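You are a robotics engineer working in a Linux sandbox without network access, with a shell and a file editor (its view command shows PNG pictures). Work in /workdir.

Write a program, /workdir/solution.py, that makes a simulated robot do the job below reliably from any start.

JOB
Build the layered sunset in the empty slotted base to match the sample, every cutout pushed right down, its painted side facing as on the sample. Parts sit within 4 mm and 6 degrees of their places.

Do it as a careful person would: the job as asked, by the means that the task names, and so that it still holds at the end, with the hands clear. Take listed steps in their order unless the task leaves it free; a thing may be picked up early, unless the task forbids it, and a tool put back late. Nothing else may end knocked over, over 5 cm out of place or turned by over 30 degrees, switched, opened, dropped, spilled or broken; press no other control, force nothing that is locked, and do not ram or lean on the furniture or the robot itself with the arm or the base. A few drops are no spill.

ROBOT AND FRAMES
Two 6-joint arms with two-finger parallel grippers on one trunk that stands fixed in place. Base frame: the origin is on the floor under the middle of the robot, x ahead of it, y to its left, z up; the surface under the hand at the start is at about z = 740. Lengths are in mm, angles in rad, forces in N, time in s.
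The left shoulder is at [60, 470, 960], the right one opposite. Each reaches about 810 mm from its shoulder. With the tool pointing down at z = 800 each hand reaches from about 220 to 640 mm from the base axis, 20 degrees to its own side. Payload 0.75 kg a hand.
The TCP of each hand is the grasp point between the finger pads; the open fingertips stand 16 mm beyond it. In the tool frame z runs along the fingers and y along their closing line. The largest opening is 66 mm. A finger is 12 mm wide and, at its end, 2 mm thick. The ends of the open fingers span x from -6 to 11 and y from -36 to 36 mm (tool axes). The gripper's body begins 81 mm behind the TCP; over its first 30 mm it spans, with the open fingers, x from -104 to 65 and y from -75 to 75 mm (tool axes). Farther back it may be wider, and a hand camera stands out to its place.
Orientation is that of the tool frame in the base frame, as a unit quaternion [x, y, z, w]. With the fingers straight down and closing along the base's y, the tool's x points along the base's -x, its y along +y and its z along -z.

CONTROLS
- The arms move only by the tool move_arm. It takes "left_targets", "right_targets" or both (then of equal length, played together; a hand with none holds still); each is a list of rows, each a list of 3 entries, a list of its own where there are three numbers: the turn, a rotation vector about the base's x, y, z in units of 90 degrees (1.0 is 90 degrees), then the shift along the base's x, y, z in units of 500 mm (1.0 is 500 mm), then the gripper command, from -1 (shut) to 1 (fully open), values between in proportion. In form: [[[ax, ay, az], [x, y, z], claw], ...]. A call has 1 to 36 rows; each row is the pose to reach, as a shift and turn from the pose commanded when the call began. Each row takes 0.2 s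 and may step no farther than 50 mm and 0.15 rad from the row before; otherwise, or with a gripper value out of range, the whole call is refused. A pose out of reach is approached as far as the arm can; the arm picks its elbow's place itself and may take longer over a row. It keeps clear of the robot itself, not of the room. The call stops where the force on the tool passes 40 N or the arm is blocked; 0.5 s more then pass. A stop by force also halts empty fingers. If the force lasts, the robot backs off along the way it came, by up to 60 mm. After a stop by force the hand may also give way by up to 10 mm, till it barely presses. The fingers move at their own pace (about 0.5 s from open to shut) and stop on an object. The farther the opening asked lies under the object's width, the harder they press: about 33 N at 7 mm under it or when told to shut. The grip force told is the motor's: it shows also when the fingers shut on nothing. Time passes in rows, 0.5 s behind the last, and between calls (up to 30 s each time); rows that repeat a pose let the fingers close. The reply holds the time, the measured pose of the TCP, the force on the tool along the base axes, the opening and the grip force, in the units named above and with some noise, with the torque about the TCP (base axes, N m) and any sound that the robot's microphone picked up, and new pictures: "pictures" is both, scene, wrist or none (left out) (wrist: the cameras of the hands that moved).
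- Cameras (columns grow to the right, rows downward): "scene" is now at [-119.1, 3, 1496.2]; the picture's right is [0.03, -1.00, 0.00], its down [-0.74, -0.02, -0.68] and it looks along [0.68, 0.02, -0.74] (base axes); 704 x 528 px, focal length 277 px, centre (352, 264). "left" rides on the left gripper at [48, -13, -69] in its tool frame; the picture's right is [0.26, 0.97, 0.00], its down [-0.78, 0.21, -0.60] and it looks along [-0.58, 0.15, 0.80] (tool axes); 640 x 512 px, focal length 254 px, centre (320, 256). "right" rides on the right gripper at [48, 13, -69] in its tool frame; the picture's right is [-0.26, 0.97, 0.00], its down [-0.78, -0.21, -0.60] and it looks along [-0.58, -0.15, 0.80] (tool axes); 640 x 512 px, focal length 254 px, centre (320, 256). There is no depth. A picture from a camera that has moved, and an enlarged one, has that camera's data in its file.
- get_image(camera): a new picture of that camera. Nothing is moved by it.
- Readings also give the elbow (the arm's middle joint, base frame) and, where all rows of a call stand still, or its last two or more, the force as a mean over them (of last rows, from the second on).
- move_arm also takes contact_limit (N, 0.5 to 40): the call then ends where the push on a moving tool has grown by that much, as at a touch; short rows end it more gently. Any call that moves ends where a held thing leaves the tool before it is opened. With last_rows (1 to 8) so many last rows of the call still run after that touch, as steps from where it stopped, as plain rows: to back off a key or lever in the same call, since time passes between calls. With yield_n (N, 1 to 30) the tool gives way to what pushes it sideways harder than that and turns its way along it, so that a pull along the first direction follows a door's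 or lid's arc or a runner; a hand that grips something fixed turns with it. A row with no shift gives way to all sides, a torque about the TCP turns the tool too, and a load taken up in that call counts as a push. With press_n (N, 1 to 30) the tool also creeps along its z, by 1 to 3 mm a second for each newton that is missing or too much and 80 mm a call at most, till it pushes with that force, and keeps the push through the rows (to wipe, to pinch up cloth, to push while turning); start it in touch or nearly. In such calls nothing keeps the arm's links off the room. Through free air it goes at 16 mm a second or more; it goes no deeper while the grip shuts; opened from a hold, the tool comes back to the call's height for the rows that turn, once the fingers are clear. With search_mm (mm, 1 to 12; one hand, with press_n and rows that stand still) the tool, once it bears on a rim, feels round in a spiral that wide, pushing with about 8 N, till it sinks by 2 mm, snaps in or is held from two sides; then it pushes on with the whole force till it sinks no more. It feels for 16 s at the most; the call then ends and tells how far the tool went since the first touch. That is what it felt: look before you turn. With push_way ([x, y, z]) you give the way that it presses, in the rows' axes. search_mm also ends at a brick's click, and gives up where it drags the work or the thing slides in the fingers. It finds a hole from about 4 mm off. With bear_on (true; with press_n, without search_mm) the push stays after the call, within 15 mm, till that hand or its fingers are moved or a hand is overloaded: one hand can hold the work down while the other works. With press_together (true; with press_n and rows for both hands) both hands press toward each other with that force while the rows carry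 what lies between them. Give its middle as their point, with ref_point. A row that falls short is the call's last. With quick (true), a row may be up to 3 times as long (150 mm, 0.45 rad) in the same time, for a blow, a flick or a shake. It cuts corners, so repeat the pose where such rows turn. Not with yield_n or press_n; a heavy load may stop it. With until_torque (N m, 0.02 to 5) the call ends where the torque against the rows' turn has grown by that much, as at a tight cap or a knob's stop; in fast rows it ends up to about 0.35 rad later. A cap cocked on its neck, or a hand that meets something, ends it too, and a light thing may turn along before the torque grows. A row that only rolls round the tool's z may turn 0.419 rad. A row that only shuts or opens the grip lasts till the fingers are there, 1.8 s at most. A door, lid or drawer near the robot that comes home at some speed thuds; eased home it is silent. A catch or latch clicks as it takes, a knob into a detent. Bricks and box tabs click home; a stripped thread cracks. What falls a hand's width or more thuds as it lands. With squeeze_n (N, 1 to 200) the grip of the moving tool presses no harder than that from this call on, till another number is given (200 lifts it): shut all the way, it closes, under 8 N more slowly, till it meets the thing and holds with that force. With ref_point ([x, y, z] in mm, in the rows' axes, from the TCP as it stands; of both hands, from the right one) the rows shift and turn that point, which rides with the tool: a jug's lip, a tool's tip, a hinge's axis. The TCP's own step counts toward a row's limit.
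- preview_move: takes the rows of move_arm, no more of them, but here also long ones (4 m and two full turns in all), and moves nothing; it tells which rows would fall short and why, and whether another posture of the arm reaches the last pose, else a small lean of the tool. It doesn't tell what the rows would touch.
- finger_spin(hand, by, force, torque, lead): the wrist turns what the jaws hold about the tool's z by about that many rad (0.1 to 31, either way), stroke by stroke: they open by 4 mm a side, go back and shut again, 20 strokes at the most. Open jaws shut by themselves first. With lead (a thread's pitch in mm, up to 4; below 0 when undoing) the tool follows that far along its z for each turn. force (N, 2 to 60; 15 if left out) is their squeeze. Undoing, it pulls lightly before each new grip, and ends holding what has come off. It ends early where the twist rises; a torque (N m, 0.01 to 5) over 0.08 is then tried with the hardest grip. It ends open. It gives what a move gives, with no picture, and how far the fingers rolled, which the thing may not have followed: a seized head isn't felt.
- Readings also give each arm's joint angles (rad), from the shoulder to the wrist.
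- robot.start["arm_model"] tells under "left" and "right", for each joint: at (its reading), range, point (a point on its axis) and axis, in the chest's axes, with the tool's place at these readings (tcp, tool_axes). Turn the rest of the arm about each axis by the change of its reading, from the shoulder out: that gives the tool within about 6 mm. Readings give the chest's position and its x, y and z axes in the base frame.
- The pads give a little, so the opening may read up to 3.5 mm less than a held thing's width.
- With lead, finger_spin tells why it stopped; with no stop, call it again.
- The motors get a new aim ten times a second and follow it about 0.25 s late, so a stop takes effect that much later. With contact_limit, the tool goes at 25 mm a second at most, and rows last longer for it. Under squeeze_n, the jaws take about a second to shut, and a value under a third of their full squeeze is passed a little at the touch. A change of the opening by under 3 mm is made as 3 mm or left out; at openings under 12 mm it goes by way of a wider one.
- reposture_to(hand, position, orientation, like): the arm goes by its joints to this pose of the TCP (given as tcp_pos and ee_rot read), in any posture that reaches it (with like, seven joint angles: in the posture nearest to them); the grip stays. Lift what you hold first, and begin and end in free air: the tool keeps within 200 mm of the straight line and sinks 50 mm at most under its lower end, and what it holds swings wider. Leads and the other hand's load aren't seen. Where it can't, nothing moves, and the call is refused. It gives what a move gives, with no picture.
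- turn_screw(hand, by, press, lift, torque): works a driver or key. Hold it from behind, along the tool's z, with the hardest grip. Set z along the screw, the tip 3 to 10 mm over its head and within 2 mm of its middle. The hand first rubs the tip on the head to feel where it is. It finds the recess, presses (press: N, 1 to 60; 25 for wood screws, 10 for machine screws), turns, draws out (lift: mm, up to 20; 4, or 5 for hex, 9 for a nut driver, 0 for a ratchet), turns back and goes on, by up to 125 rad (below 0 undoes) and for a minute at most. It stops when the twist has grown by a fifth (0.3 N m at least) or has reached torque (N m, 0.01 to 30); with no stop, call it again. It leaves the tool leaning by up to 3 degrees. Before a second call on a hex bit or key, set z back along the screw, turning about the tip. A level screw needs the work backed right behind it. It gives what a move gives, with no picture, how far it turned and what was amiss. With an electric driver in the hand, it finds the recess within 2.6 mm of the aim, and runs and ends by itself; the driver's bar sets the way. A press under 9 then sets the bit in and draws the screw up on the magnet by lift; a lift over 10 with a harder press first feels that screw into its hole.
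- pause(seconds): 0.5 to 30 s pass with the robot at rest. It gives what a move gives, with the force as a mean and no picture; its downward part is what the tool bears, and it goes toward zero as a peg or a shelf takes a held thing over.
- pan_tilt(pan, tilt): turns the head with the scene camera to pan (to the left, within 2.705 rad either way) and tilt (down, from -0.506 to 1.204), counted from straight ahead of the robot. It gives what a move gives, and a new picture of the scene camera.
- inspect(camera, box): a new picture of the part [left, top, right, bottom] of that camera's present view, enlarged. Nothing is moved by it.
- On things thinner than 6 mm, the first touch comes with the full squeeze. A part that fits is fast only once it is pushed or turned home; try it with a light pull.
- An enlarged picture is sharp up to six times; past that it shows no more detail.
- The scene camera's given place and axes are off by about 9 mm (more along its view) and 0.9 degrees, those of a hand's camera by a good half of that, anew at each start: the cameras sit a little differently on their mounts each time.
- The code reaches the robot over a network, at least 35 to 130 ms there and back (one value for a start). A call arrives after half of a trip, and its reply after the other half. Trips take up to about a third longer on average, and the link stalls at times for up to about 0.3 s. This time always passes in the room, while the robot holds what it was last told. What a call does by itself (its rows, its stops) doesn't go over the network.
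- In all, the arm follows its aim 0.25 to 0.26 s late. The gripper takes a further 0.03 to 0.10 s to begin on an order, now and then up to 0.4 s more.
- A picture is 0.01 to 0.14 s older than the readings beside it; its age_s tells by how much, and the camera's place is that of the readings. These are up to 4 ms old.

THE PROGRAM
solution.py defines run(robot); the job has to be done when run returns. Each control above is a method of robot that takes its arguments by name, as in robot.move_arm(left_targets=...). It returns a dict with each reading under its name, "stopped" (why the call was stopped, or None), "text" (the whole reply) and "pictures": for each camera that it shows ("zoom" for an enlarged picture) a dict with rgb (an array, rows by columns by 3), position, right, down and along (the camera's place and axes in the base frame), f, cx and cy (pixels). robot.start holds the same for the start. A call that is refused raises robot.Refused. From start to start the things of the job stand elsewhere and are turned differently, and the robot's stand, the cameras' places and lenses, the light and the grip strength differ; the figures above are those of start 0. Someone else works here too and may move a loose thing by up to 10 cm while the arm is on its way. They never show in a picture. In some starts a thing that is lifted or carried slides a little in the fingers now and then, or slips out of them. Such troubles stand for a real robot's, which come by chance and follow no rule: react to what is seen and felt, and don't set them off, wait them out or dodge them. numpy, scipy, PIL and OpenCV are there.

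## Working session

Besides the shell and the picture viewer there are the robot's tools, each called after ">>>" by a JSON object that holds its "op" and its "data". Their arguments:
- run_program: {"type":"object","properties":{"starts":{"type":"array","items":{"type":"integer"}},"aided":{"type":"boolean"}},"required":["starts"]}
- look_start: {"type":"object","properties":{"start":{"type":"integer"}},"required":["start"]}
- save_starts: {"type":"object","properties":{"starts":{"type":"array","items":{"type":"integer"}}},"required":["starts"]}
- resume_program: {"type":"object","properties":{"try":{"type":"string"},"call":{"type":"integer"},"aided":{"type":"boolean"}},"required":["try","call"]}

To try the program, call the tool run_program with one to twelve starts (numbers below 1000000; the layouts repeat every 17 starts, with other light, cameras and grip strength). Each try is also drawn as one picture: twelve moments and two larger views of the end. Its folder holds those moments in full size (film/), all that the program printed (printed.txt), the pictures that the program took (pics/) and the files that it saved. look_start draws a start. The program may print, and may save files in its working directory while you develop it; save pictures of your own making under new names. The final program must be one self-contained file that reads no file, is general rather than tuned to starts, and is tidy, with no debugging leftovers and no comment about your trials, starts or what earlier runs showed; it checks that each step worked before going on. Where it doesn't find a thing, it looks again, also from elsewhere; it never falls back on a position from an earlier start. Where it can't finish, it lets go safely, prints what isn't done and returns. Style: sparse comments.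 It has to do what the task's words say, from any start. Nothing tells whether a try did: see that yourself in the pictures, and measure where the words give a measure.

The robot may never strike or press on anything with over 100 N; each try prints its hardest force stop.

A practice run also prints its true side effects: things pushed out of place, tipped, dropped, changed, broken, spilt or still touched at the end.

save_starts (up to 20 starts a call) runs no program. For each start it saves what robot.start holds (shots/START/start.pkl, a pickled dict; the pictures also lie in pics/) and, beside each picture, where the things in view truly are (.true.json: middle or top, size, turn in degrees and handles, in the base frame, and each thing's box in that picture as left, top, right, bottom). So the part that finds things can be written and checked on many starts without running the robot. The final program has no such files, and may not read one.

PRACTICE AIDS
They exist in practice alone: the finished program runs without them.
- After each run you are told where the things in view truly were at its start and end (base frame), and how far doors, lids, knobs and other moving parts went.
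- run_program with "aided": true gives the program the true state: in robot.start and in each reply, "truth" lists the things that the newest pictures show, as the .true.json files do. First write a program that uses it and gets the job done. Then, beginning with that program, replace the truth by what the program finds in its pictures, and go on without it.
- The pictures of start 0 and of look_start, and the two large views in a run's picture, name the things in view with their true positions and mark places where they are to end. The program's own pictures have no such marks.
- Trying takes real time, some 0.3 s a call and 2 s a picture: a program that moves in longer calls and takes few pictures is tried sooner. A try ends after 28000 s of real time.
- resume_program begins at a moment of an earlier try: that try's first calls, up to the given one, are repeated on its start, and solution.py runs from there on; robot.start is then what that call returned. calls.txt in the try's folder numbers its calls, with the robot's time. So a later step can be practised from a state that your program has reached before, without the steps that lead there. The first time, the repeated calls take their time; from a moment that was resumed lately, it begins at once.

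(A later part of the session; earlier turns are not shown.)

```bash
cd /workdir/dev && cat src/h_survey.py src/i_plan.py
```

```text
# ---------------------------------------------------------------- finding things by colour

# Log brightness, red less green, and blue less green, against the white table.
TINTS = {"white": (0, 0, 0), "grey": (-0.48, -0.02, 0.04), "wood": (-0.68, 0.23, -0.16), "black": (-1.77, 0.03, 0),
         "blue": (-1.55, -0.4, 0.3), "green": (-1.65, -0.5, -0.58), "orange": (-1.2, 0.57, -1.05),
         "purple": (-1.6, 0.4, 0.62), "red": (-1.14, 1.0, 0.4), "yellow": (-0.91, 0.16, -1.15)}


def tint_maps(view, back):
    """How much each pixel looks like each of the tints; back leads from the room to the camera."""
    table = grid(np.arange(300, 700, 10), span(450, 10), [TABLE_Z])
    pixels = sample(view.rgb, view.pixel(place(back, table))[None])[0]
    white = np.median(pixels[pixels.sum(1) >= np.percentile(pixels.sum(1), 60)], 0)
    r, g, b = np.moveaxis(np.log((cv2.GaussianBlur(view.rgb, (0, 0), 0.8) + 8) / (white + 8)), 2, 0)
    maps = []
    for light, red, blue in TINTS.values():
        off = ((r - g - red) ** 2 + (b - g - blue) ** 2) / (0.07 + 0.25 * np.hypot(red, blue)) ** 2
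        off += ((r + g + b) / 3 - light) ** 2 / (0.2 if light > -0.5 else 0.35) ** 2
        maps.append(np.pad(cv2.GaussianBlur(np.exp(-off / 2), (0, 0), 1.2), 1))
    return np.array(maps, np.float32)


def likely_places(view, back, maps, stand, others, count):
    """The places (x, y, yaw) off the other stands at which the stand's colours match best."""
    board = stand.board
    probes = [(*place(M, c[:3]), c[3]) for shape, M in stand.model() for c in shape.colours
              if shape is board or shape is not BASE]
    for a, b, _ in board.sides(0, 0, board.high[0] + 14, board.high[1] + 14):
        probes += [(*p[:2], TABLE_Z - board.top, "white") for p in np.linspace(a, b, 5, endpoint=False)]
    points, layer = np.array([p[:3] for p in probes]), np.array([list(TINTS).index(p[3]) for p in probes])
    places = grid(np.arange(220, 920, 14), span(640, 14), np.arange(-180, 180, 7.5) * DEG)
    if stand.found():
        places = places[norm(places[:, :2] - stand.spot()[:2]) < 250]
    for other in others:
        places = places[apart(board, places, other) > -30]
    scores, best = view.rate(maps, layer, points, back @ flat(places, board.top)), []
    for _ in range(count):
        best.append(places[scores.argmax()])
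        scores[(norm(places[:, :2] - best[-1][:2]) < 35) & (abs(wrap(places[:, 2] - best[-1][2])) < 20 * DEG)] = -1
    return best


def table_front(view, back, maps, items):
    """The least x at which the table is still seen in front of the robot."""
    xs, eye, seen = np.arange(160, 400, 4), inv(back)[:3, 3], []
    for x in xs:
        row = grid([x], span(200, 10), [TABLE_Z])
        row = row[uncovered(eye, row, items, 0)]
        seen.append(len(row) > 3 and np.median(sample(maps[0], view.pixel(place(back, row))[None] + 1)) > 0.25)
    return xs[np.argmax(seen)] if any(seen) else xs[-1]
# ---------------------------------------------------------------- choosing grasps and ways

OPEN = 17.0  # the opening with which the fingers come and go
HIGH = 930.0  # above everything that stands in a block
FARTHEST = 598.0
HOPELESS = 50.0
LIFTS = np.array([shift(0, 0, z) for z in (0, 12, 24, 38)])


def strain(stretch):
    return np.where(stretch < FARTHEST, ((stretch - stretch.clip(290, 490)) / 50) ** 2, HOPELESS)


def crowding(room):
    return np.where(room > 2.5, (9 / room.clip(1)) ** 2, HOPELESS)


def toward(arm, point, tilt, swing):
    """A tip pose at the point, with the hand and its camera leaning about towards the arm's shoulder."""
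    x, y = point[:2] - arm.root[:2, 3]
    return flat((*point[:2], np.arctan2(y, x) + swing), point[2]) @ about(1, np.pi - tilt)


class Grasps:
    """The ways in which one arm can take a piece to a slot. holds are tip poses on the piece."""

    def __init__(self, arm, piece, slot, plan):
        self.arm, self.piece, self.slot, self.plan = arm, piece, slot, plan
        self.skin = np.r_[arm.body, finger_skin(OPEN)]
        options = list(itertools.product(piece.shape.grips, (0, np.pi), range(3, 40, 7), (0, -5, 5)))
        holds = np.array([shift(x, 0, z) @ about(0, lean * DEG) @ about(2, flip) @ about(1, np.pi - tilt * DEG)
                          for (x, z), flip, tilt, lean in options])
        costs = np.array([(x / 60) ** 2 + (tilt / 28) ** 2 + 3 * (lean != 0) for (x, z), _, tilt, lean in options])
        costs += strain(arm.stretch(piece.pose() @ LIFTS[-1] @ holds))
        costs += HOPELESS * (clearance(arm.body, holds, [(piece.shape, SAME)])[0] < 5)
        for tried in piece.failed:
            costs += 12 * np.exp(-(norm(place(holds, [-150 * UP]) - place(tried, -150 * UP))[:, 0] / 60) ** 2)
        good = (costs < HOPELESS) & in_range(arm.joints(piece.pose() @ holds))
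        self.holds, self.costs = holds[good], costs[good]
        self.at_block = self.crowd(piece.pose(), self.holds, plan.fixed + moved(plan.base.pose(), plan.base.model()))
        in_base = [(s.shape, s.at) for s in plan.slots] + plan.base.model()[1:]
        rooms = np.min([clearance(self.skin, slot.at @ T @ self.holds, in_base) for T in LIFTS], 0)
        rooms[plan.slots.index(slot)] = np.inf
        self.at_base = np.r_[crowding(rooms[:len(plan.slots)]), [crowding(rooms[len(plan.slots):].min(0, initial=25))]]

    def crowd(self, at, holds, fixed):
        """What each waiting piece costs each hold by being near, and in a last row what the fixed items cost."""
        waiting = self.plan.waiting
        tips = (at @ LIFTS[:, None] @ holds).reshape(-1, 4, 4)
        rooms = self.arm.room(self.arm.joints(tips), self.skin, [(p.shape, p.pose()) for p in waiting] + fixed)
        gaze = np.linspace(inv(self.arm.fingers)[:3, 3], 20 * UP, 12)
        rooms[-1] = np.minimum(rooms[-1], clearance(gaze, tips, [(PLATE, SAME)], 35.0)[0] - 10)
        rooms = rooms.reshape(len(rooms), len(LIFTS), len(holds)).min(1)
        rooms[waiting.index(self.piece)] = np.inf
        return crowding(np.r_[rooms[:len(waiting)], [rooms[len(waiting):].min(0)]])

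    def reach(self, base):
        wrists = place(self.slot.at @ LIFTS[-1] @ self.holds, [(0, 0, -HAND - TIP[2, 3])])[:, 0]
        return self.costs + strain(norm(place(base, wrists) - self.arm.root[:3, 3]))

    def least_crowding(self):
        """The crowding that no order of the work avoids."""
        pairs = [np.minimum(self.at_block[k], self.at_base[j]) for k, p in enumerate(self.plan.waiting)
                 for j, s in enumerate(self.plan.slots) if p.kind == s.kind]
        return np.max(pairs + [self.at_block[-1], self.at_base[-1]], 0)

    def weigh(self, base):
        """The likeliest holds, their costs, and the crowding by each waiting piece and each filled slot."""
        costs = self.reach(base)
        order = np.argsort(costs + self.least_crowding())[:14]
        order = order[costs[order] < HOPELESS]
        by_piece = np.maximum(self.at_block[:, order], self.crowd(base @ self.slot.at, self.holds[order], self.plan.fixed))
        return self.holds[order], costs[order], by_piece, self.at_base[:, order]


class Plan:
    """Which arm takes which of the waiting pieces to which of the empty slots, how, and in what order."""

    def __init__(self, arms, base, slots, waiting, fixed):
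        self.base, self.slots, self.waiting, self.fixed = base, slots, waiting, fixed
        self.grasps = [Grasps(arm, p, s, self) for s in slots for p in waiting if p.kind == s.kind for arm in arms]

    def bounds(self, poses):
        """For each pose of the base, about the least that the work can cost."""
        least = np.full((len(self.slots), len(poses)), HOPELESS)
        for g in self.grasps:
            k = self.slots.index(g.slot)
            least[k] = np.minimum(least[k], (g.reach(poses) + g.least_crowding()).min(1, initial=HOPELESS))
        return least.sum(0)

    def steps(self, base):
        """The cheapest order of the work with the base at that pose, as (cost, grasps, hold) for each slot."""
        weighed = [(g, *g.weigh(base)) for g in self.grasps]
        choices = [[k for k, p in enumerate(self.waiting) if p.kind == s.kind] for s in self.slots]
        return min((self.order(weighed, list(pairing)) for pairing in itertools.product(*choices)
                    if len(set(pairing)) == len(pairing)), key=total)

    def order(self, weighed, pairing):
        n = len(pairing)
        states = np.arange(2 ** n)
        done = states[:, None] >> np.arange(n) & 1
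        tables, ways = [[np.full((2 ** n, 1), HOPELESS)] for _ in pairing], [[(None, None)] for _ in pairing]
        for g, holds, costs, by_piece, by_slot in weighed:
            k = self.slots.index(g.slot)
            if g.piece is self.waiting[pairing[k]]:
                crowd = np.where(done[..., None], by_slot[:-1], by_piece[pairing]).max(1)
                tables[k].append(costs + np.maximum(crowd, np.maximum(by_piece[-1], by_slot[-1])))
                ways[k] += [(g, hold) for hold in holds]
        tables = [np.hstack(table) for table in tables]
        early = 0.02 * np.arange(n) * (n - done.sum(1))[:, None] / n
        cost = np.where(done, np.inf, np.array([table.min(1) for table in tables]).T + early)
        after, rest = states[:, None] | 1 << np.arange(n), np.zeros(2 ** n)
        for _ in range(n):
            rest[:-1] = (cost + rest[after]).min(1)[:-1]
        state, steps = 0, []
        for _ in range(n):
            k = (cost[state] + rest[after[state]]).argmin()
            steps.append((tables[k][state].min(), *ways[k][tables[k][state].argmin()]))
            state = after[state, k]
        return steps


def total(steps):
    return sum(cost for cost, _, _ in steps)


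def apart(board, spots, other):
    """How far the board, at each of the spots, is from another stand's board."""
    gaps = []
    yaws = spots[..., 2], other.spot()[2]
    dx, dy = np.moveaxis(spots[..., :2] - other.spot()[:2], -1, 0)
    for angle in (yaws[0], yaws[0] + np.pi / 2, yaws[1], yaws[1] + np.pi / 2):
        gaps.append(abs(dx * np.cos(angle) + dy * np.sin(angle)) - sum(
            b.high[0] * abs(np.cos(angle - yaw)) + b.high[1] * abs(np.sin(angle - yaw))
            for b, yaw in zip((board, other.board), yaws)))
    return np.max(gaps, 0)


def free_spots(stand, spots, others, front):
    """Where the stand is on the table and off the others, or at least no worse off than it is now."""
    def gaps(at):
        near = at[..., 0] - stand.board.high[0] * abs(np.cos(at[..., 2])) - stand.board.high[1] * abs(np.sin(at[..., 2]))
        return np.stack([near - front] + [apart(stand.board, at, other) - 10 for other in others], -1)

    return (gaps(spots) > gaps(stand.spot()).clip(None, 0) - 2).all(-1)


def slide_way(stand, spot, others, front):
    """The corners of a free way from where the stand is to the spot, or None."""
    here, t = stand.spot(), np.linspace(0, 1, 10)[:, None, None]
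    corners = (here + spot) / 2 + grid(span(90, 15), span(90, 15), span(20, 10) * DEG)
    free = free_spots(stand, np.r_[here + (corners - here) * t, corners + (spot - corners) * t], others, front).all(0)
    if free.any():
        return [corners[free][norm((corners[free] - (here + spot) / 2) * [1, 1, 150]).argmin()], spot]


def best_way(plan, others, front):
    """The way to the best spot for the base, and what the work will cost there."""
    base = plan.base
    spots = base.spot() + grid(span(300, 14), span(210, 14), span(30, 10) * DEG)
    spots = spots[free_spots(base, spots, others, front) & (spots[:, 0] < 500)]
    effort = norm((spots - base.spot()) * [0.01, 0.01, 8])
    bounds = plan.bounds(flat(spots, BASE.top)) + effort
    best, least, tried = None, np.inf, 0
    while tried < 5 and bounds.min(initial=np.inf) < least:
        k = bounds.argmin()
        way = slide_way(base, spots[k], others, front)
        bounds[norm((spots - spots[k]) * [1, 1, 150]) < (30 if way else 15)] = np.inf
        if way:
            cost, tried = total(plan.steps(flat(spots[k], BASE.top))) + effort[k], tried + 1
            if cost < least:
                best, least = way, cost
    return best, least


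def notches(arms, stand, spots, items):
    """For each arm a pose of its shut fingertips in a slot, with which both can draw the stand through the spots."""
    poses = flat(spots, stand.board.top)
    middle, options = poses[len(poses) // 2], []
    for arm in arms:
        holds, costs = [], []
        for x, y, half, _ in [slot for slot in stand.board.slots if slot[2] > 8]:
            for yaw, lean, tilt in itertools.product((0, np.pi), span(0.5, 0.25), (0.2, 0.45, 0.7)):
                holds.append(flat((x, y, yaw)) @ about(0, lean) @ about(1, np.pi - tilt) @ shift(-4, 0, 0))
                costs.append(tilt + 8 * lean ** 2)
            for tilt, swing in itertools.product((0.3, 0.6), span(0.8, 0.4)):
                holds.append(inv(middle) @ toward(arm, place(middle, (x, y, 0)), tilt, swing) @ shift(-5, 0, 0))
                costs.append(3 + 5 * tilt)
        holds, skin = np.array(holds), arm.skin(0)
        rooms = [arm.room(arm.joints(T @ lift @ holds), skin, items + moved(T, stand.model()[1:])).min(0)
                 for T in poses for lift in LIFTS[::3]]
        costs += crowding(np.min(rooms, 0) - 4) + strain(arm.stretch(poses[:, None] @ holds)).max(0)
        options.append([(cost, hold) for cost, hold in zip(costs, holds) if cost < HOPELESS])

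    def cost(pair):
        (first, a), (second, b) = pair
        return first + second + (300 / (1 + norm(a[:3, 3] - b[:3, 3]))) ** 2

    for (_, a), (_, b) in sorted(itertools.product(*options), key=cost)[:3000]:
        if norm(a[:3, 3] - b[:3, 3]) > 90 and clearance(arms[0].skin(0), a[None], arms[1].items(b), 50.0).min() > 45:
            return a, b


def exits(arm, T, skin, items):
    """Ways from a tip pose, straight up and then back: (cost, joint angles on the way up, those at the end)."""
    column = np.array([shift(0, 0, z) @ T for z in range(0, 260, 10)])
    q = arm.joints(column)
    room = arm.room(q, skin, items).min(0)
    usable = np.cumprod(in_range(q) & (room >= min(room[0], 4) - 3)) > 0
    usable[0] = True
    lowest = place(T, skin)[:, 2].min()
    top = min(usable.sum() - 1, max(0, int((HIGH - lowest) / 10) + 1))
    inward = (arm.root[:3, 3] - T[:3, 3]) * [1, 1, 0]
    ways = []
    for k in sorted({top, top * 3 // 4, top // 2, top // 4}):
        for up, back in ((0, 0), (25, 35), (60, 70), (110, 130), (0, 70)):
            end = shift(*(inward / norm(inward) * back + UP * up)) @ column[k]
            if back and not in_range(arm.joints(end)):
                continue
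            cost = max(0, HIGH - lowest - 10 * k - up) + 0.15 * (up + back) + 0.3 * max(0, arm.stretch(end) - 570)
            ways.append((cost, q[:k + 1], arm.joints(end)))
    return sorted(ways, key=lambda way: way[0])


def wriggle(arm, T, skin, items):
    """A way like those of exits that also turns the hand, sought step by step."""
    rng, ways, costs = np.random.default_rng(0), arm.joints(T)[None, None], np.zeros(1)
    for _ in range(30):
        ways, costs = np.repeat(ways, 64 // len(ways), 0), np.repeat(costs, 64 // len(ways))
        tips = shift(0, 0, 4) @ arm.tip(ways[:, -1]) @ twist(rng.normal(size=(64, 6)) * ([4] * 3 + [0.02] * 3))
        q, low = arm.joints(tips), (HIGH - place(tips, skin)[..., 2].min(1)).clip(0)
        costs = costs + crowding(arm.room(q, skin, items).min(0))
        best = np.argsort(costs + 0.25 * low + 0.2 * (arm.stretch(tips) - 550).clip(0))[:8]
        ways, costs = np.concatenate([ways, q[:, None]], 1)[best], costs[best]
        if low[best[0]] == 0:
            break
    return [(0, ways[0], ways[0, -1])]


def route(arm, goal, opening, items):
    """Joint angles up from where the arm is, over to above the goal, and down to it."""
    skin, known = arm.skin(opening), {}

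    def room(a, b):
        key = a.tobytes() + b.tobytes()
        if key not in known:
            known[key] = arm.room(np.r_[[a], arm.sweep(a, b, 14)], skin, items).min()
        return known[key]

    best, most, ups, downs = None, 3.0, [], []
    for find in (exits, wriggle):
        if most < 8:
            ups, downs = find(arm, arm.tip(), skin, items) + ups, find(arm, goal, skin, items) + downs
        pairs = sorted(itertools.product(ups, downs), key=lambda pair: pair[0][0] + pair[1][0])
        for (_, rise, high), (_, fall, above) in pairs[:150]:
            if most < 16 and (least := min(room(rise[-1], high), room(fall[-1], above))) > most:
                if (least := min(least, room(high, above))) > most:
                    best, most = (rise, high, above, fall), least
    if best is None:
        raise Trouble(f"the {arm.name} arm has no clear way")
    rise, high, above, fall = best
    return ([*rise[1:4], *rise[5::2], rise[-1], *arm.sweep(rise[-1], high, 25), *arm.sweep(high, above, 40)],
            [*arm.sweep(above, fall[-1], 25), *fall[::2][::-1]])
```

```bash
cd /workdir/dev && cat src/j_job.py; cat dbg.py; cat lib.py; cat summ.py; cat ins.sh
```

```text
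# ---------------------------------------------------------------- the job

GOOD = 0.55  # the share of a model's edges that a true match shows at least
NUDGE = [0.5, 0.5, 0.005]  # how far a touch may shift a stand
ASIDE = [(0, 0)] * 3 + [(1.3, 0), (-1.3, 0), (0, 1), (0, -1), (2.5, 0), (-2.5, 0), (0, 2), (0, -2), (0, 0)]


class Job:
    def __init__(self, robot):
        self.robot, self.belief = robot, Belief()
        self.belief.set("scene", 0, [8, 8, 14, 0.014, 0.014, 0.014])
        self.arms = [Arm(robot, name, self.belief) for name in ("left", "right")]
        self.base = Stand("base", BASE, self.belief)
        self.blocks = [Stand(f"block {k + 1}", board, self.belief) for k, board in enumerate(BLOCKS)]
        self.sample = Stand("sample", PLINTH, self.belief, moved(shift(0, 0, 24), [(BASE, SAME)] + stand(DESIGN)))
        self.stands = [self.base, *self.blocks, self.sample]
        self.pieces = [Piece(kind, block, shift(x, y, 0)) for block, rack in zip(self.blocks, RACKS) for kind, x, y in rack]
        self.slots = [Slot(kind, shift(x, y, 0)) for kind, x, y in DESIGN]
        self.front, self.slides = 0.0, 0

    def items(self, without=()):
        return [(PLATE, SAME)] + [item for s in self.stands if s not in without for item in s.items(without)]

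    def other(self, arm):
        return self.arms[arm is self.arms[0]]

    def plan(self):
        waiting = [p for p in self.pieces if p.stand in self.blocks]
        slots = [s for s in self.slots if not s.piece]
        return Plan(self.arms, self.base, slots, waiting, self.items([self.base, *waiting]))

    # ---- looking

    def survey(self):
        """Finds every stand with the scene camera."""
        for arm in self.arms:
            self.park(arm)
        view = View(self.robot.pan_tilt(pan=0, tilt=0.85)["pictures"]["scene"])

        def back():
            return inv(view.camera @ twist(self.belief["scene"]))

        maps = tint_maps(view, back())
        for k, s in enumerate(self.stands):
            def where():
                return back() @ s.pose()

            def attempt(spot):
                self.belief.set(s.name, spot, [12, 12, 0.07])
                return self.belief.match(view, where, s.model(), moved(inv(s.pose()), self.items([s]))), spot

            fit, spot = max(map(attempt, likely_places(view, back(), maps, s, self.stands[:k], 4)), key=lambda a: a[0].score)
            fit, spot = max((fit, spot), attempt(spot + np.pi * UP), key=lambda a: a[0].score)
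            self.belief.set(s.name, spot, [12, 12, 0.07])
            log("  scene", s.name, round(fit.share, 2))
            if fit.share < 0.4:
                raise Trouble(f"the {s.name} is not to be seen")
            self.belief.absorb(where, fit)
        self.front = table_front(view, back(), maps, self.items())

    def sight(self, arm, s, without=()):
        """Corrects what is known by the arm's newest picture of a stand; False if too little of it is in view."""
        def where():
            return inv(arm.camera()) @ s.pose()

        others = self.items([s]) + self.other(arm).items() + ([(arm.held.shape, arm.tip() @ arm.held.at)] if arm.held else [])
        others = moved(inv(s.pose()), others)
        if len(arm.view.edges(s.model(without), where(), others)[0]) < 60:
            return False
        fit = self.belief.match(arm.view, where, s.model(without), others)
        if fit.share < GOOD:
            raise Trouble(f"the {s.name} is not where it was")
        self.belief.absorb(where, fit)
        return True

    def sight_piece(self, arm, piece, at, sigmas):
        """The fit of a piece expected at that pose in the tip frame, given there as well."""
        grip = shift(*inv(at)[:3, 3])
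        others = moved(inv(arm.tip() @ at @ grip), self.items([piece]))
        moves = np.random.default_rng(0).normal(size=(3000, 6)) * sigmas
        fit = arm.view.search([(piece.shape, inv(grip))], arm.fingers @ at @ grip, certainty(*sigmas), moves, others, 2, 2)
        fit.T = inv(arm.fingers) @ fit.T @ inv(grip)
        return fit

    def sight_held(self, arm):
        """Finds how the held piece lies in the fingers: as it was taken, unless it shows that it has slid."""
        piece = arm.held
        if arm.opening < 3:
            raise Trouble(f"the {piece.kind} is no longer in the fingers")
        fit = self.sight_piece(arm, piece, piece.taken, np.array([0.3, 0.25, 0.2, 0.012, 0.004, 0.008]))
        slid = self.sight_piece(arm, piece, piece.at, np.array([4, 0.3, 5, 0.02, 0.1, 0.01]))
        log("    scores %.2f %.2f" % (fit.score, slid.score), u6(inv(fit.T) @ slid.T))
        if slid.score > fit.score + 0.06 and slid.share > 0.5:
            piece.taken, fit = slid.T, slid
        if fit.share > 0.45:
            piece.at = fit.T

    def calibrate(self, arm):
        """Shows the arm's camera its own fingers, and the stands from a few postures."""
        block = min(self.blocks, key=lambda s: norm(s.pose()[:3, 3] - arm.root[:3, 3]))
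        shots, replies = [], []
        for s, swing, opening in ((self.base, 0.7, 66), (self.base, -0.7, 45), (block, -0.7, 30), (block, 0.7, OPEN)):
            point = np.r_[s.pose()[:2, 3], HIGH + 25]
            inward = (arm.root[:3, 3] - point) * [1, 1, 0]
            for back in range(60, 400, 20):
                goal = toward(arm, point + inward / norm(inward) * back, 0.25, 0) @ about(2, swing)
                if arm.stretch(goal) < 550 and arm.room(arm.joints(goal[None]), arm.skin(66), self.items()).min() > 24:
                    break
            self.travel(arm, goal, opening, look=True)
            shots.append((View(arm.reply["pictures"][arm.name]), arm.opening))
            replies.append((s, arm.reply))
        fit = locate_fingers(shots, inv(arm.mount) @ TIP)
        if fit.share < 0.35:
            raise Trouble(f"the {arm.name} camera does not make out its fingers")
        arm.fingers = fit.T
        for s, reply in replies:
            arm.read(reply)
            self.belief.set((arm.name, "slop"), 0, SLOP)
            self.sight(arm, s)
        arm.calibrated = True

    # ---- moving

    def travel(self, arm, goal, opening=None, check=None, look=False):
        over, down = route(arm, goal, max(opening or 0, arm.opening), self.items() + self.other(arm).items())
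        if check:
            arm.follow(over, opening, look=True)
            self.sight(arm, check)
            over = []
        arm.follow(over + down, opening, look=look)

    def park(self, arm):
        goal = shift(250, 470 * arm.side, 1090) @ about(1, np.pi)
        if norm(arm.tip()[:3, 3] - goal[:3, 3]) > 50:
            self.travel(arm, goal)

    def slide(self, s, way):
        """Draws a stand over the table with the fingertips of both hands in its slots."""
        corners = [s.spot(), *way]
        spots = [corners[0]]
        for a, b in zip(corners, corners[1:]):
            spots += list(np.linspace(a, b, 2 + int(norm((b - a) * [1, 1, 150]) / 40))[1:])
        while not (holds := notches(self.arms, s, np.array(spots), self.items([s]))):
            spots.pop()
            if len(spots) < 2:
                raise Trouble(f"the hands find no hold on the {s.name}")
        for arm, hold in zip(self.arms, holds):
            self.travel(arm, s.pose() @ shift(0, 0, 15) @ hold, 0, check=s, look=True)
            self.sight(arm, s)
        try:
            for arm, hold in zip(self.arms, holds):
                self.hook(arm, s, hold)
            for a, b in zip(spots, spots[1:]):
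                self.draw(s, holds, a, b)
        finally:
            for arm in self.arms:
                arm.go(shift(0, 0, 25) @ arm.tip(), 8, force=0)
        self.belief.loosen(s.name, [3, 3, 0.03])

    def hook(self, arm, s, hold):
        for aside in (0, 1.5, -1.5, 3, -3):
            arm.go(s.pose() @ shift(0, 0, 4) @ hold, 5)
            arm.go(s.pose() @ shift(0, aside, -2) @ hold, 2, look=True, force=-4 * UP)
            self.belief.loosen(s.name, NUDGE)
            self.sight(arm, s)
            log("    HOOK", (inv(s.pose()) @ arm.tip() - hold)[:3, 3], arm.reply[arm.name + "_force"], hold[:3, 1].round(2).tolist())
            if (inv(s.pose()) @ arm.tip() - hold)[2, 3] < -0.9:
                return
            arm.go(s.pose() @ shift(0, 0, 15) @ hold, 6)
        raise Trouble(f"the fingertips find no slot in the {s.name}")

    def draw(self, s, holds, a, b):
        orders, before = {}, np.array([arm.tip()[:2, 3] for arm in self.arms])
        for arm, hold in zip(self.arms, holds):
            tips = flat(np.linspace(a, b, 7)[1:], s.board.top - 2) @ hold
            way = tips[-1, :3, 3] - tips[0, :3, 3]
            orders[arm] = arm.root @ frames(arm.aims(arm.joints(tips), 6 * way / (norm(way) + 1) - 11 * UP))[-1]
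        self.belief.loosen(s.name, [5, 5, 0.04])
        send(orders, True)
        after = np.array([arm.tip()[:2, 3] for arm in self.arms])
        turn = wrap(np.arctan2(*(after[1] - after[0])[::-1]) - np.arctan2(*(before[1] - before[0])[::-1]))
        T = flat((*after.mean(0), turn)) @ shift(*-before.mean(0), 0) @ s.pose()
        self.belief.set(s.name, (*T[:2, 3], s.spot()[2] + turn), [6, 6, 0.05])
        for arm in self.arms:
            self.sight(arm, s)
        if any((abs(inv(s.pose()) @ arm.tip() - hold)[:3, 3] > [22, 8, 8]).any() for arm, hold in zip(self.arms, holds)):
            raise Trouble(f"the fingertips slid off the {s.name}")

    def fetch(self, arm, piece, hold):
        block = piece.stand
        for height in np.linspace(1, 0.3, 6) * (piece.shape.high[2] - hold[2, 3] + 6):
            if in_range(arm.joints(piece.pose() @ shift(0, 0, height) @ hold)):
                break

        def miss(above):
            return place(inv(piece.pose()), arm.tip()[:3, 3]) - hold[:3, 3] - above * UP

        self.travel(arm, piece.pose() @ shift(0, 0, height) @ hold, OPEN, check=block, look=True)
        for _ in range(5):
            self.sight(arm, block)
            if abs(miss(height)[1]) < 2:
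                arm.go(piece.pose() @ hold, 6, look=True, force=0)
                self.sight(arm, block)
                if abs(miss(0)[2]) < 7:
                    break
            arm.go(piece.pose() @ shift(0, 0, height) @ hold, 10, look=True)
        else:
            raise Trouble(f"the fingers do not get round the {piece.kind}")
        for _ in range(3):
            if abs(miss(0)[1]) < 1.2 and norm(miss(0)) < 3:
                break
            arm.go(piece.pose() @ hold, 10)
        arm.stay(0, rows=3)
        if not 3 < arm.opening < 8:
            width = arm.opening
            arm.stay(OPEN, rows=2)
            raise Trouble(f"the fingers shut on {width} mm, not on the {piece.kind}")
        grip = inv(piece.pose()) @ arm.tip()
        grip[1, 3] = 0
        piece.put(None, inv(grip))
        arm.held, piece.taken = piece, piece.at
        arm.go(shift(0, 0, 22) @ arm.tip(), 4)
        self.belief.loosen(block.name, NUDGE)

    def insert(self, arm, s, at):
        """Sets the held piece into its place on a stand, and lets go of it."""
        piece = arm.held
        ends = np.array([(x, 0, 0) for x, _ in piece.shape.tabs])

        def aim(height, aside=(0, 0)):
            return s.pose() @ at @ shift(*aside, TAB_DEPTH + height) @ inv(piece.at)

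        def tabs():
            """Where the tabs' ends are, from the mouths of their slots."""
            return place(inv(s.pose() @ at) @ arm.tip() @ piece.at, ends - TAB_DEPTH * UP) - ends

        def press(path, force=0):
            arm.follow(path, look=True, force=force)
            self.belief.loosen(s.name, NUDGE)
            self.sight(arm, s)
            self.sight_held(arm)
            return tabs()[:, 2].max()

        self.travel(arm, aim(18), check=s, look=True)
        for aside in ASIDE:
            self.sight(arm, s)
            self.sight_held(arm)
            for _ in range(6):  # where the arm comes to rest is partly chance, so it tries till that is over the slot
                arm.follow(arm.joints(np.array([aim(height, aside) for height in (14, 14, 3.5)])))
                log("    HOVER", tabs().round(1).tolist())
                if abs((tabs()[:, :2] - aside) * [0.7, 1]).max() < 0.8:
                    break
            if press(arm.line(aim(-7, aside), 2.5)) < -3.5:
                break
            arm.go(aim(16), 6, look=True, force=0)
        else:
            raise Trouble(f"the {piece.kind} does not go into its slot")
        for force in (5, 10, 16):
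            if press(arm.line(aim(-TAB_DEPTH), 2.5), -force * UP) < 1.5 - TAB_DEPTH:
                break
        arm.follow([arm.q], force=0)
        arm.stay(OPEN, rows=2)
        arm.held = None
        piece.put(s, at)
        arm.go(shift(0, 0, 25) @ arm.tip(), 8, look=True)
        self.belief.loosen(s.name, NUDGE)
        self.sight(arm, s)
        self.sight_piece(arm, piece, inv(arm.tip()) @ piece.pose(), np.array([1, 1, 3, 0.03, 0.03, 0.02]))

    # ---- the whole

    def step(self):
        for arm in self.arms:
            if not arm.calibrated:
                self.park(self.other(arm))
                self.calibrate(arm)
        for arm in self.arms:
            if arm.held:
                piece = arm.held
                self.insert(arm, self.base, piece.slot.at)
                piece.slot.piece = piece
                return
        plan = self.plan()
        steps = plan.steps(self.base.pose())
        if self.slides < 8 and max(cost for cost, _, _ in steps) > (5 if self.slides == 0 else 12):
            way, cost = best_way(plan, self.stands[1:], max(190, self.front - 25))
            if cost < total(steps) - 8:
                self.slides += 1
                self.slide(self.base, way)
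                return
        cost, grasps, hold = steps[0]
        if cost >= HOPELESS:
            raise Trouble("a cutout or its slot is out of reach")
        self.park(self.other(grasps.arm))
        grasps.piece.slot = grasps.slot
        self.fetch(grasps.arm, grasps.piece, hold)

    def build(self):
        self.survey()
        for _ in range(6):
            try:
                while not all(slot.piece for slot in self.slots):
                    self.step()
                break
            except Trouble as trouble:
                print("Looking again:", trouble)
                if any(arm.held and arm.opening < 3 for arm in self.arms):
                    break
                self.survey()
        for arm in self.arms:
            self.park(arm)


def run(robot):
    try:
        Job(robot).build()
    except Trouble as trouble:
        print("Not done:", trouble)
# ======== DEV HOOKS
import pickle,sys,time
np.set_printoptions(suppress=True,linewidth=200,precision=1)
_L=open('log.txt','w');_N=[0];_T0=time.process_time();_J=[None]
def log(*a): print(*a,file=_L,flush=True)
def u6(T):
    v=untwist(T);v[3:]/=DEG;return v
def _ov(v,model,T,others=(),img=None,col=(0,255,0)):
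    im=cv2.resize(v.rgb,None,fx=1,fy=1) if img is None else img
    P,n,d=v.edges(model,T,others,4)
    if len(P)==0: return im
    uv=v.pixel(place(T,P));off,found,st=v.find_edges(uv,n,d,1.5)
    for (a,b),ok in zip(uv,found&(abs(off)<.8)): cv2.circle(im,(int(a+.5),int(b+.5)),0,col if ok else (255,0,255),-1)
    return im
_search=View.search;_last=[None]
def search(v,model,prior,info,moves,others=(),*a):
    f=_search(v,model,prior,info,moves,others,*a);_last[0]=(f,u6(inv(prior)@f.T),len(moves))
    if v.f!=277 and len(v.rgb)!=528:
        if not hasattr(v,'im'):
            v.im=v.rgb.copy();v.n='%03d%s'%(_N[0],''.join(a.name[0] for a in _J[0].arms if a.view is v))
        _ov(v,model,f.T,others,v.im,(0,255,0) if len(model)>1 or isinstance(model[0][0],Board) else (0,255,255));cv2.imwrite('o%s.jpg'%v.n,v.im[:,:,::-1].clip(0,255).astype(np.uint8),[1,90])
    return f
View.search=search
def _wrap(cls,name,after=None,before=None):
    f=getattr(cls,name)
    def g(*a,**k):
        if before: before(*a,**k)
        r=None
        try:
            r=f(*a,**k);return r
        finally:
            if after: after(r,*a,**k)
    setattr(cls,name,g)
def _fit():
    if _last[0] is None: return 'none'
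    f,d,n=_last[0];_last[0]=None;return '%.2f n%d %s'%(f.share,f.count,d)
_wrap(Job,'__init__',before=lambda j,r:_J.__setitem__(0,j))
_wrap(Job,'sight',lambda r,j,arm,s,*a:log('   #%d sight'%_N[0],s.name,_fit()))
def _held(r,j,arm):
    p=arm.held;s=''
    if getattr(j,'_slot',None) is not None and p is not None:
        st,at=j._slot;e=np.array([(x,0,0) for x,_ in p.shape.tabs]);T=inv(st.pose()@at)@arm.tip()@p.at
        s=str((place(T,e-14*UP)-e).round(1).tolist())+' '+str(u6(T)[3:])
    log('   #%d TAB'%_N[0],s,'w',arm.opening,'F',arm.reply[arm.name+'_force'])
_wrap(Job,'sight_held',_held)
_wrap(Job,'sight_piece',lambda r,j,arm,p,*a:log('   #%d piece'%_N[0],p.kind,_fit()))
def _fetch(j,arm,p,hold):
    j._slot=None;log('FETCH',p.kind,arm.name,'hold',hold[:3,3],'z',hold[:3,2].round(2).tolist(),'D %.0f'%arm.stretch(p.pose()@hold),'cpu %.0f'%(time.process_time()-_T0))
_wrap(Job,'fetch',before=_fetch)
def _ins(j,arm,st,at):
    j._slot=st,at;log(' INSERT',arm.held.kind,'D %.0f'%arm.stretch(st.pose()@at@inv(arm.held.at)))
_wrap(Job,'insert',before=_ins)
_wrap(Job,'survey',lambda r,j:log('SURVEY',[(s.name,j.belief[s.name]/[1,1,DEG]) for s in j.stands if s.found()],j.front))
_wrap(Job,'slide',lambda r,j,s,way:log('SLID',s.spot()/[1,1,DEG]),lambda j,s,way:log('SLIDE',s.spot()/[1,1,DEG],'->',way[-1]/[1,1,DEG]))
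_wrap(Job,'draw',lambda r,j,s,holds,a,b:log('  #%d draw lag'%_N[0],(s.spot()-b)/[1,1,DEG],*[(h[:2,3].round().tolist(),(inv(s.pose())@m.tip()-h)[:3,3].round(1).tolist(),m.reply[m.name+'_force']) for m,h in zip(j.arms,holds)]))
def _fol(r,arm,path,*a,**k):
    log('  #%d %s n%d miss'%(_N[0],arm.name[0],len(path)),(arm.tip()[:3,3]-arm.tip(np.array(path[-1]))[:3,3]),((arm.q-path[-1])*1e3).round().astype(int),arm.lean.astype(int),arm.reply['stopped'] or '')
_wrap(Arm,'follow',_fol)
_D=[];_send=send
def send(orders,*a,**k):
    try: _send(orders,*a,**k)
    finally:
        for m in orders: _D.append((_N[0],m.name,joints_for(inv(m.root)@m.command),m.q,m.lean.copy(),m.reply[m.name+'_force'],m.reply[m.name+'_ft_torque'],m.held and m.held.kind))
        pickle.dump(_D,open('moves.pkl','wb'))
_lf=locate_fingers
def locate_fingers(shots,nom):
    f=_lf(shots,nom);log('FINGERS %.2f'%f.share,u6(inv(nom)@f.T));return f
_ti=Trouble.__init__
def _tr(s,*a): _ti(s,*a);log('TROUBLE #%d'%_N[0],*a)
Trouble.__init__=_tr
class _Robot:
    def __init__(s,r): s._r=r;s.start=r.start;s.Refused=r.Refused
    def __getattr__(s,n):
        def g(**k):
            _N[0]+=1;o=getattr(s._r,n)(**k)
            if 'microphone' in o['text'] or 'sound' in o['text'].lower(): log('   SOUND',[l for l in o['text'].split('\n') if 'sound' in l.lower() or 'microphone' in l])
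            return o
        return g
_run=run
def run(robot):
    _run(_Robot(robot));j=_J[0];print('calls',_N[0],'cpu %.0f'%(time.process_time()-_T0),'placed',sum(bool(s.piece) for s in j.slots))
import glob,json,pickle,sys,time,os
for f in sorted(glob.glob('/workdir/dev/src/*.py')): exec(compile(open(f).read(),f,'exec'))
np.set_printoptions(suppress=True,linewidth=200,precision=2)
def load(f):
    j=json.load(open(f.replace('.png','.json')));j['rgb']=cv2.imread(f)[:,:,::-1].copy();return j
def save(name,rgb): cv2.imwrite('/workdir/pics/'+name,np.ascontiguousarray(np.clip(rgb,0,255).astype(np.uint8)[:,:,::-1]))
def overlay(v,model,T,others=(),k=1,img=None,col=(0,255,0)):
    im=cv2.resize(v.rgb,None,fx=k,fy=k,interpolation=cv2.INTER_CUBIC) if img is None else img
    P,n,d=v.edges(model,T,others,4)
    if len(P)==0: return im
    uv=v.pixel(place(T,P));off,found,st=v.find_edges(uv,n,d,1.5)
    for (a,b),ok in zip(uv,found&(abs(off)<.8)):
        cv2.circle(im,(int((a+.5)*k),int((b+.5)*k)),0 if k<2 else 1,col if ok else (255,0,255),-1)
    return im
def tile(ims,cols):
    H=max(i.shape[0] for i in ims);W=max(i.shape[1] for i in ims)
    ims=[np.pad(i,((0,H-i.shape[0]),(0,W-i.shape[1]),(0,0))) for i in ims]
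    while len(ims)%cols: ims.append(ims[0]*0)
    return np.vstack([np.hstack(ims[i:i+cols]) for i in range(0,len(ims),cols)])
def u6(T):
    v=untwist(T);v[3:]/=DEG;return v
from layouts import LAY
LAY[10]['S']=(740,36,-77);LAY[2]['S']=(740,110,-85);LAY[5]['S']=(792,68,-99);LAY[6]['S']=(852,206,-92);LAY[9]['S']=(713,-26,-95);LAY[14]['S']=(814,20,-75);LAY[16]['S']=(700,-44,-73)
class FakeRobot:
    def __init__(s,k): s.start=pickle.load(open(f'/workdir/shots/{k}/start.pkl','rb'))
def fake(k):
    j=Job(FakeRobot(k))
    for st,n in zip(j.stands,('base','A','B','S')): j.belief.set(st.name,np.array(LAY[k][n])*[1,1,DEG],[1,1,.01])
    j.front=280 if k==6 else 260 if k==14 else 216
    return j
import sys,re,glob
for d in sorted(sum((glob.glob('/workdir/runs/%s_*'%a) for a in sys.argv[1:]),[])):
    try: L=open(d+'/log.txt').read().split('\n')
    except: continue
    out=[];cur=None;mins={}
    for l in L:
        if l.startswith('FETCH'): arm=re.search(' (left|right) ',l).group(1)[0].upper()
        if l.startswith(' INSERT'): cur=[l.split()[1][:4]+arm,0,0];out.append(cur)
        elif 'HOVER' in l: cur[1]+=1
        elif ' TAB [' in l: cur[2]+=1
        elif l.startswith('TROUBLE'): out.append(['<'+l[8:60]+'>'])
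        elif l.startswith('SLIDE'): out.append(['SLIDE'])
        elif 'SOUND' in l: out.append([l.strip()[:80]])
        m=re.search(r'sight (\w+)[ 12]* (\d\.\d+)',l) or re.search(r'(FINGERS) (\d\.\d+)',l) or re.search(r'(scene) \D+\d? (\d\.\d+)',l)
        if m: mins[m.group(1)]=min(mins.get(m.group(1),9),float(m.group(2)))
    print(d.split('/')[-1],' '.join(c[0] if len(c)==1 else '%s%d/%d'%tuple(c) for c in out),mins)
#!/bin/bash
# ins.sh run kind [nth]: the insert log of a piece
awk -v k=" INSERT $2" -v n=${3:-1} '/^FETCH/{p=0;f=$0} index($0,k)==1{c++; if(c==n){p=1;print f}} p' /workdir/runs/$1/log.txt | grep -E "${4:-FETCH|INSERT|HOVER|TAB|scores|TROUB}" | awk '/HOVER/{sub(/ *HOVER /,"H");printf "%s ",$0;h=1;next} /scores/{sub(/ *scores/,"s");s=$0;next} {if(h)print "";h=0;print $0,s;s=""}' | tr -s ' ' | cut -c1-200
```

View /workdir/start0/pics/000_scene.png

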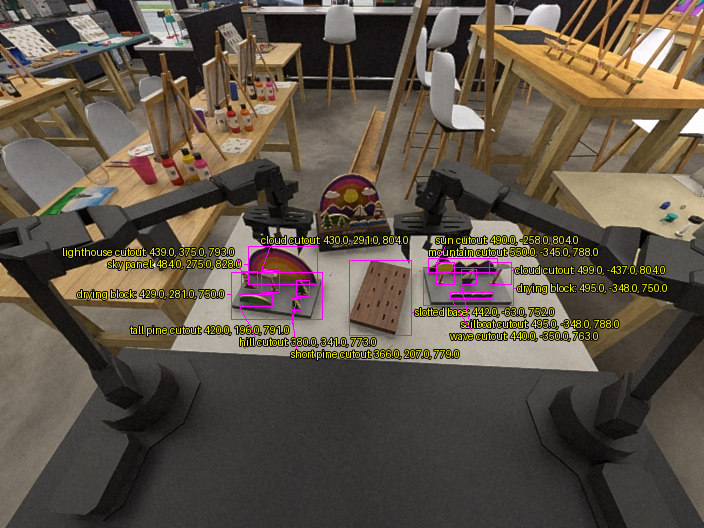

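```bash
cd /workdir; ls runs | tail -20; cat dev/layouts.py; ls runs/028_* | head -30
```

```text
022_start0
023_start0
024_start0
025_start0
025_start12
026_start0
027_start1
027_start2
027_start3
027_start5
027_start6
027_start7
028_start10
028_start11
028_start12
028_start13
028_start14
028_start15
028_start16
028_start9
import json,numpy as np
LAY={}
for s in range(17):
    d={}
    for c in ['scene','left','right']:
        for t in json.load(open(f'/workdir/shots/{s}/pics/000_{c}.true.json'))['things']:
            n=t['name'];v=(t['centre'][0],t['centre'][1],t['yaw'])
            if n=='slotted base': d['base']=v
            if n=='drying block' and v[1]>0: d['A']=v
            if n=='sailboat cutout': d['B']=v
            if n.startswith('glued'): d['S']=v
    LAY[s]=d
LAY[0]['S']=(743,52,-78);LAY[1]['S']=(710,12,-80)
runs/028_start10:
calls.txt
film
film.png
log.txt
moves.pkl
o007l.jpg
o012r.jpg
o013l.jpg
o014l.jpg
o015r.jpg
o016r.jpg
o018l.jpg
o020r.jpg
o021l.jpg
o021r.jpg
o022l.jpg
o022r.jpg
o023l.jpg
o023r.jpg
o024l.jpg
o024r.jpg
o028r.jpg
o029r.jpg
o030r.jpg
o033r.jpg
o034r.jpg
o041r.jpg
o042r.jpg
o045r.jpg
```

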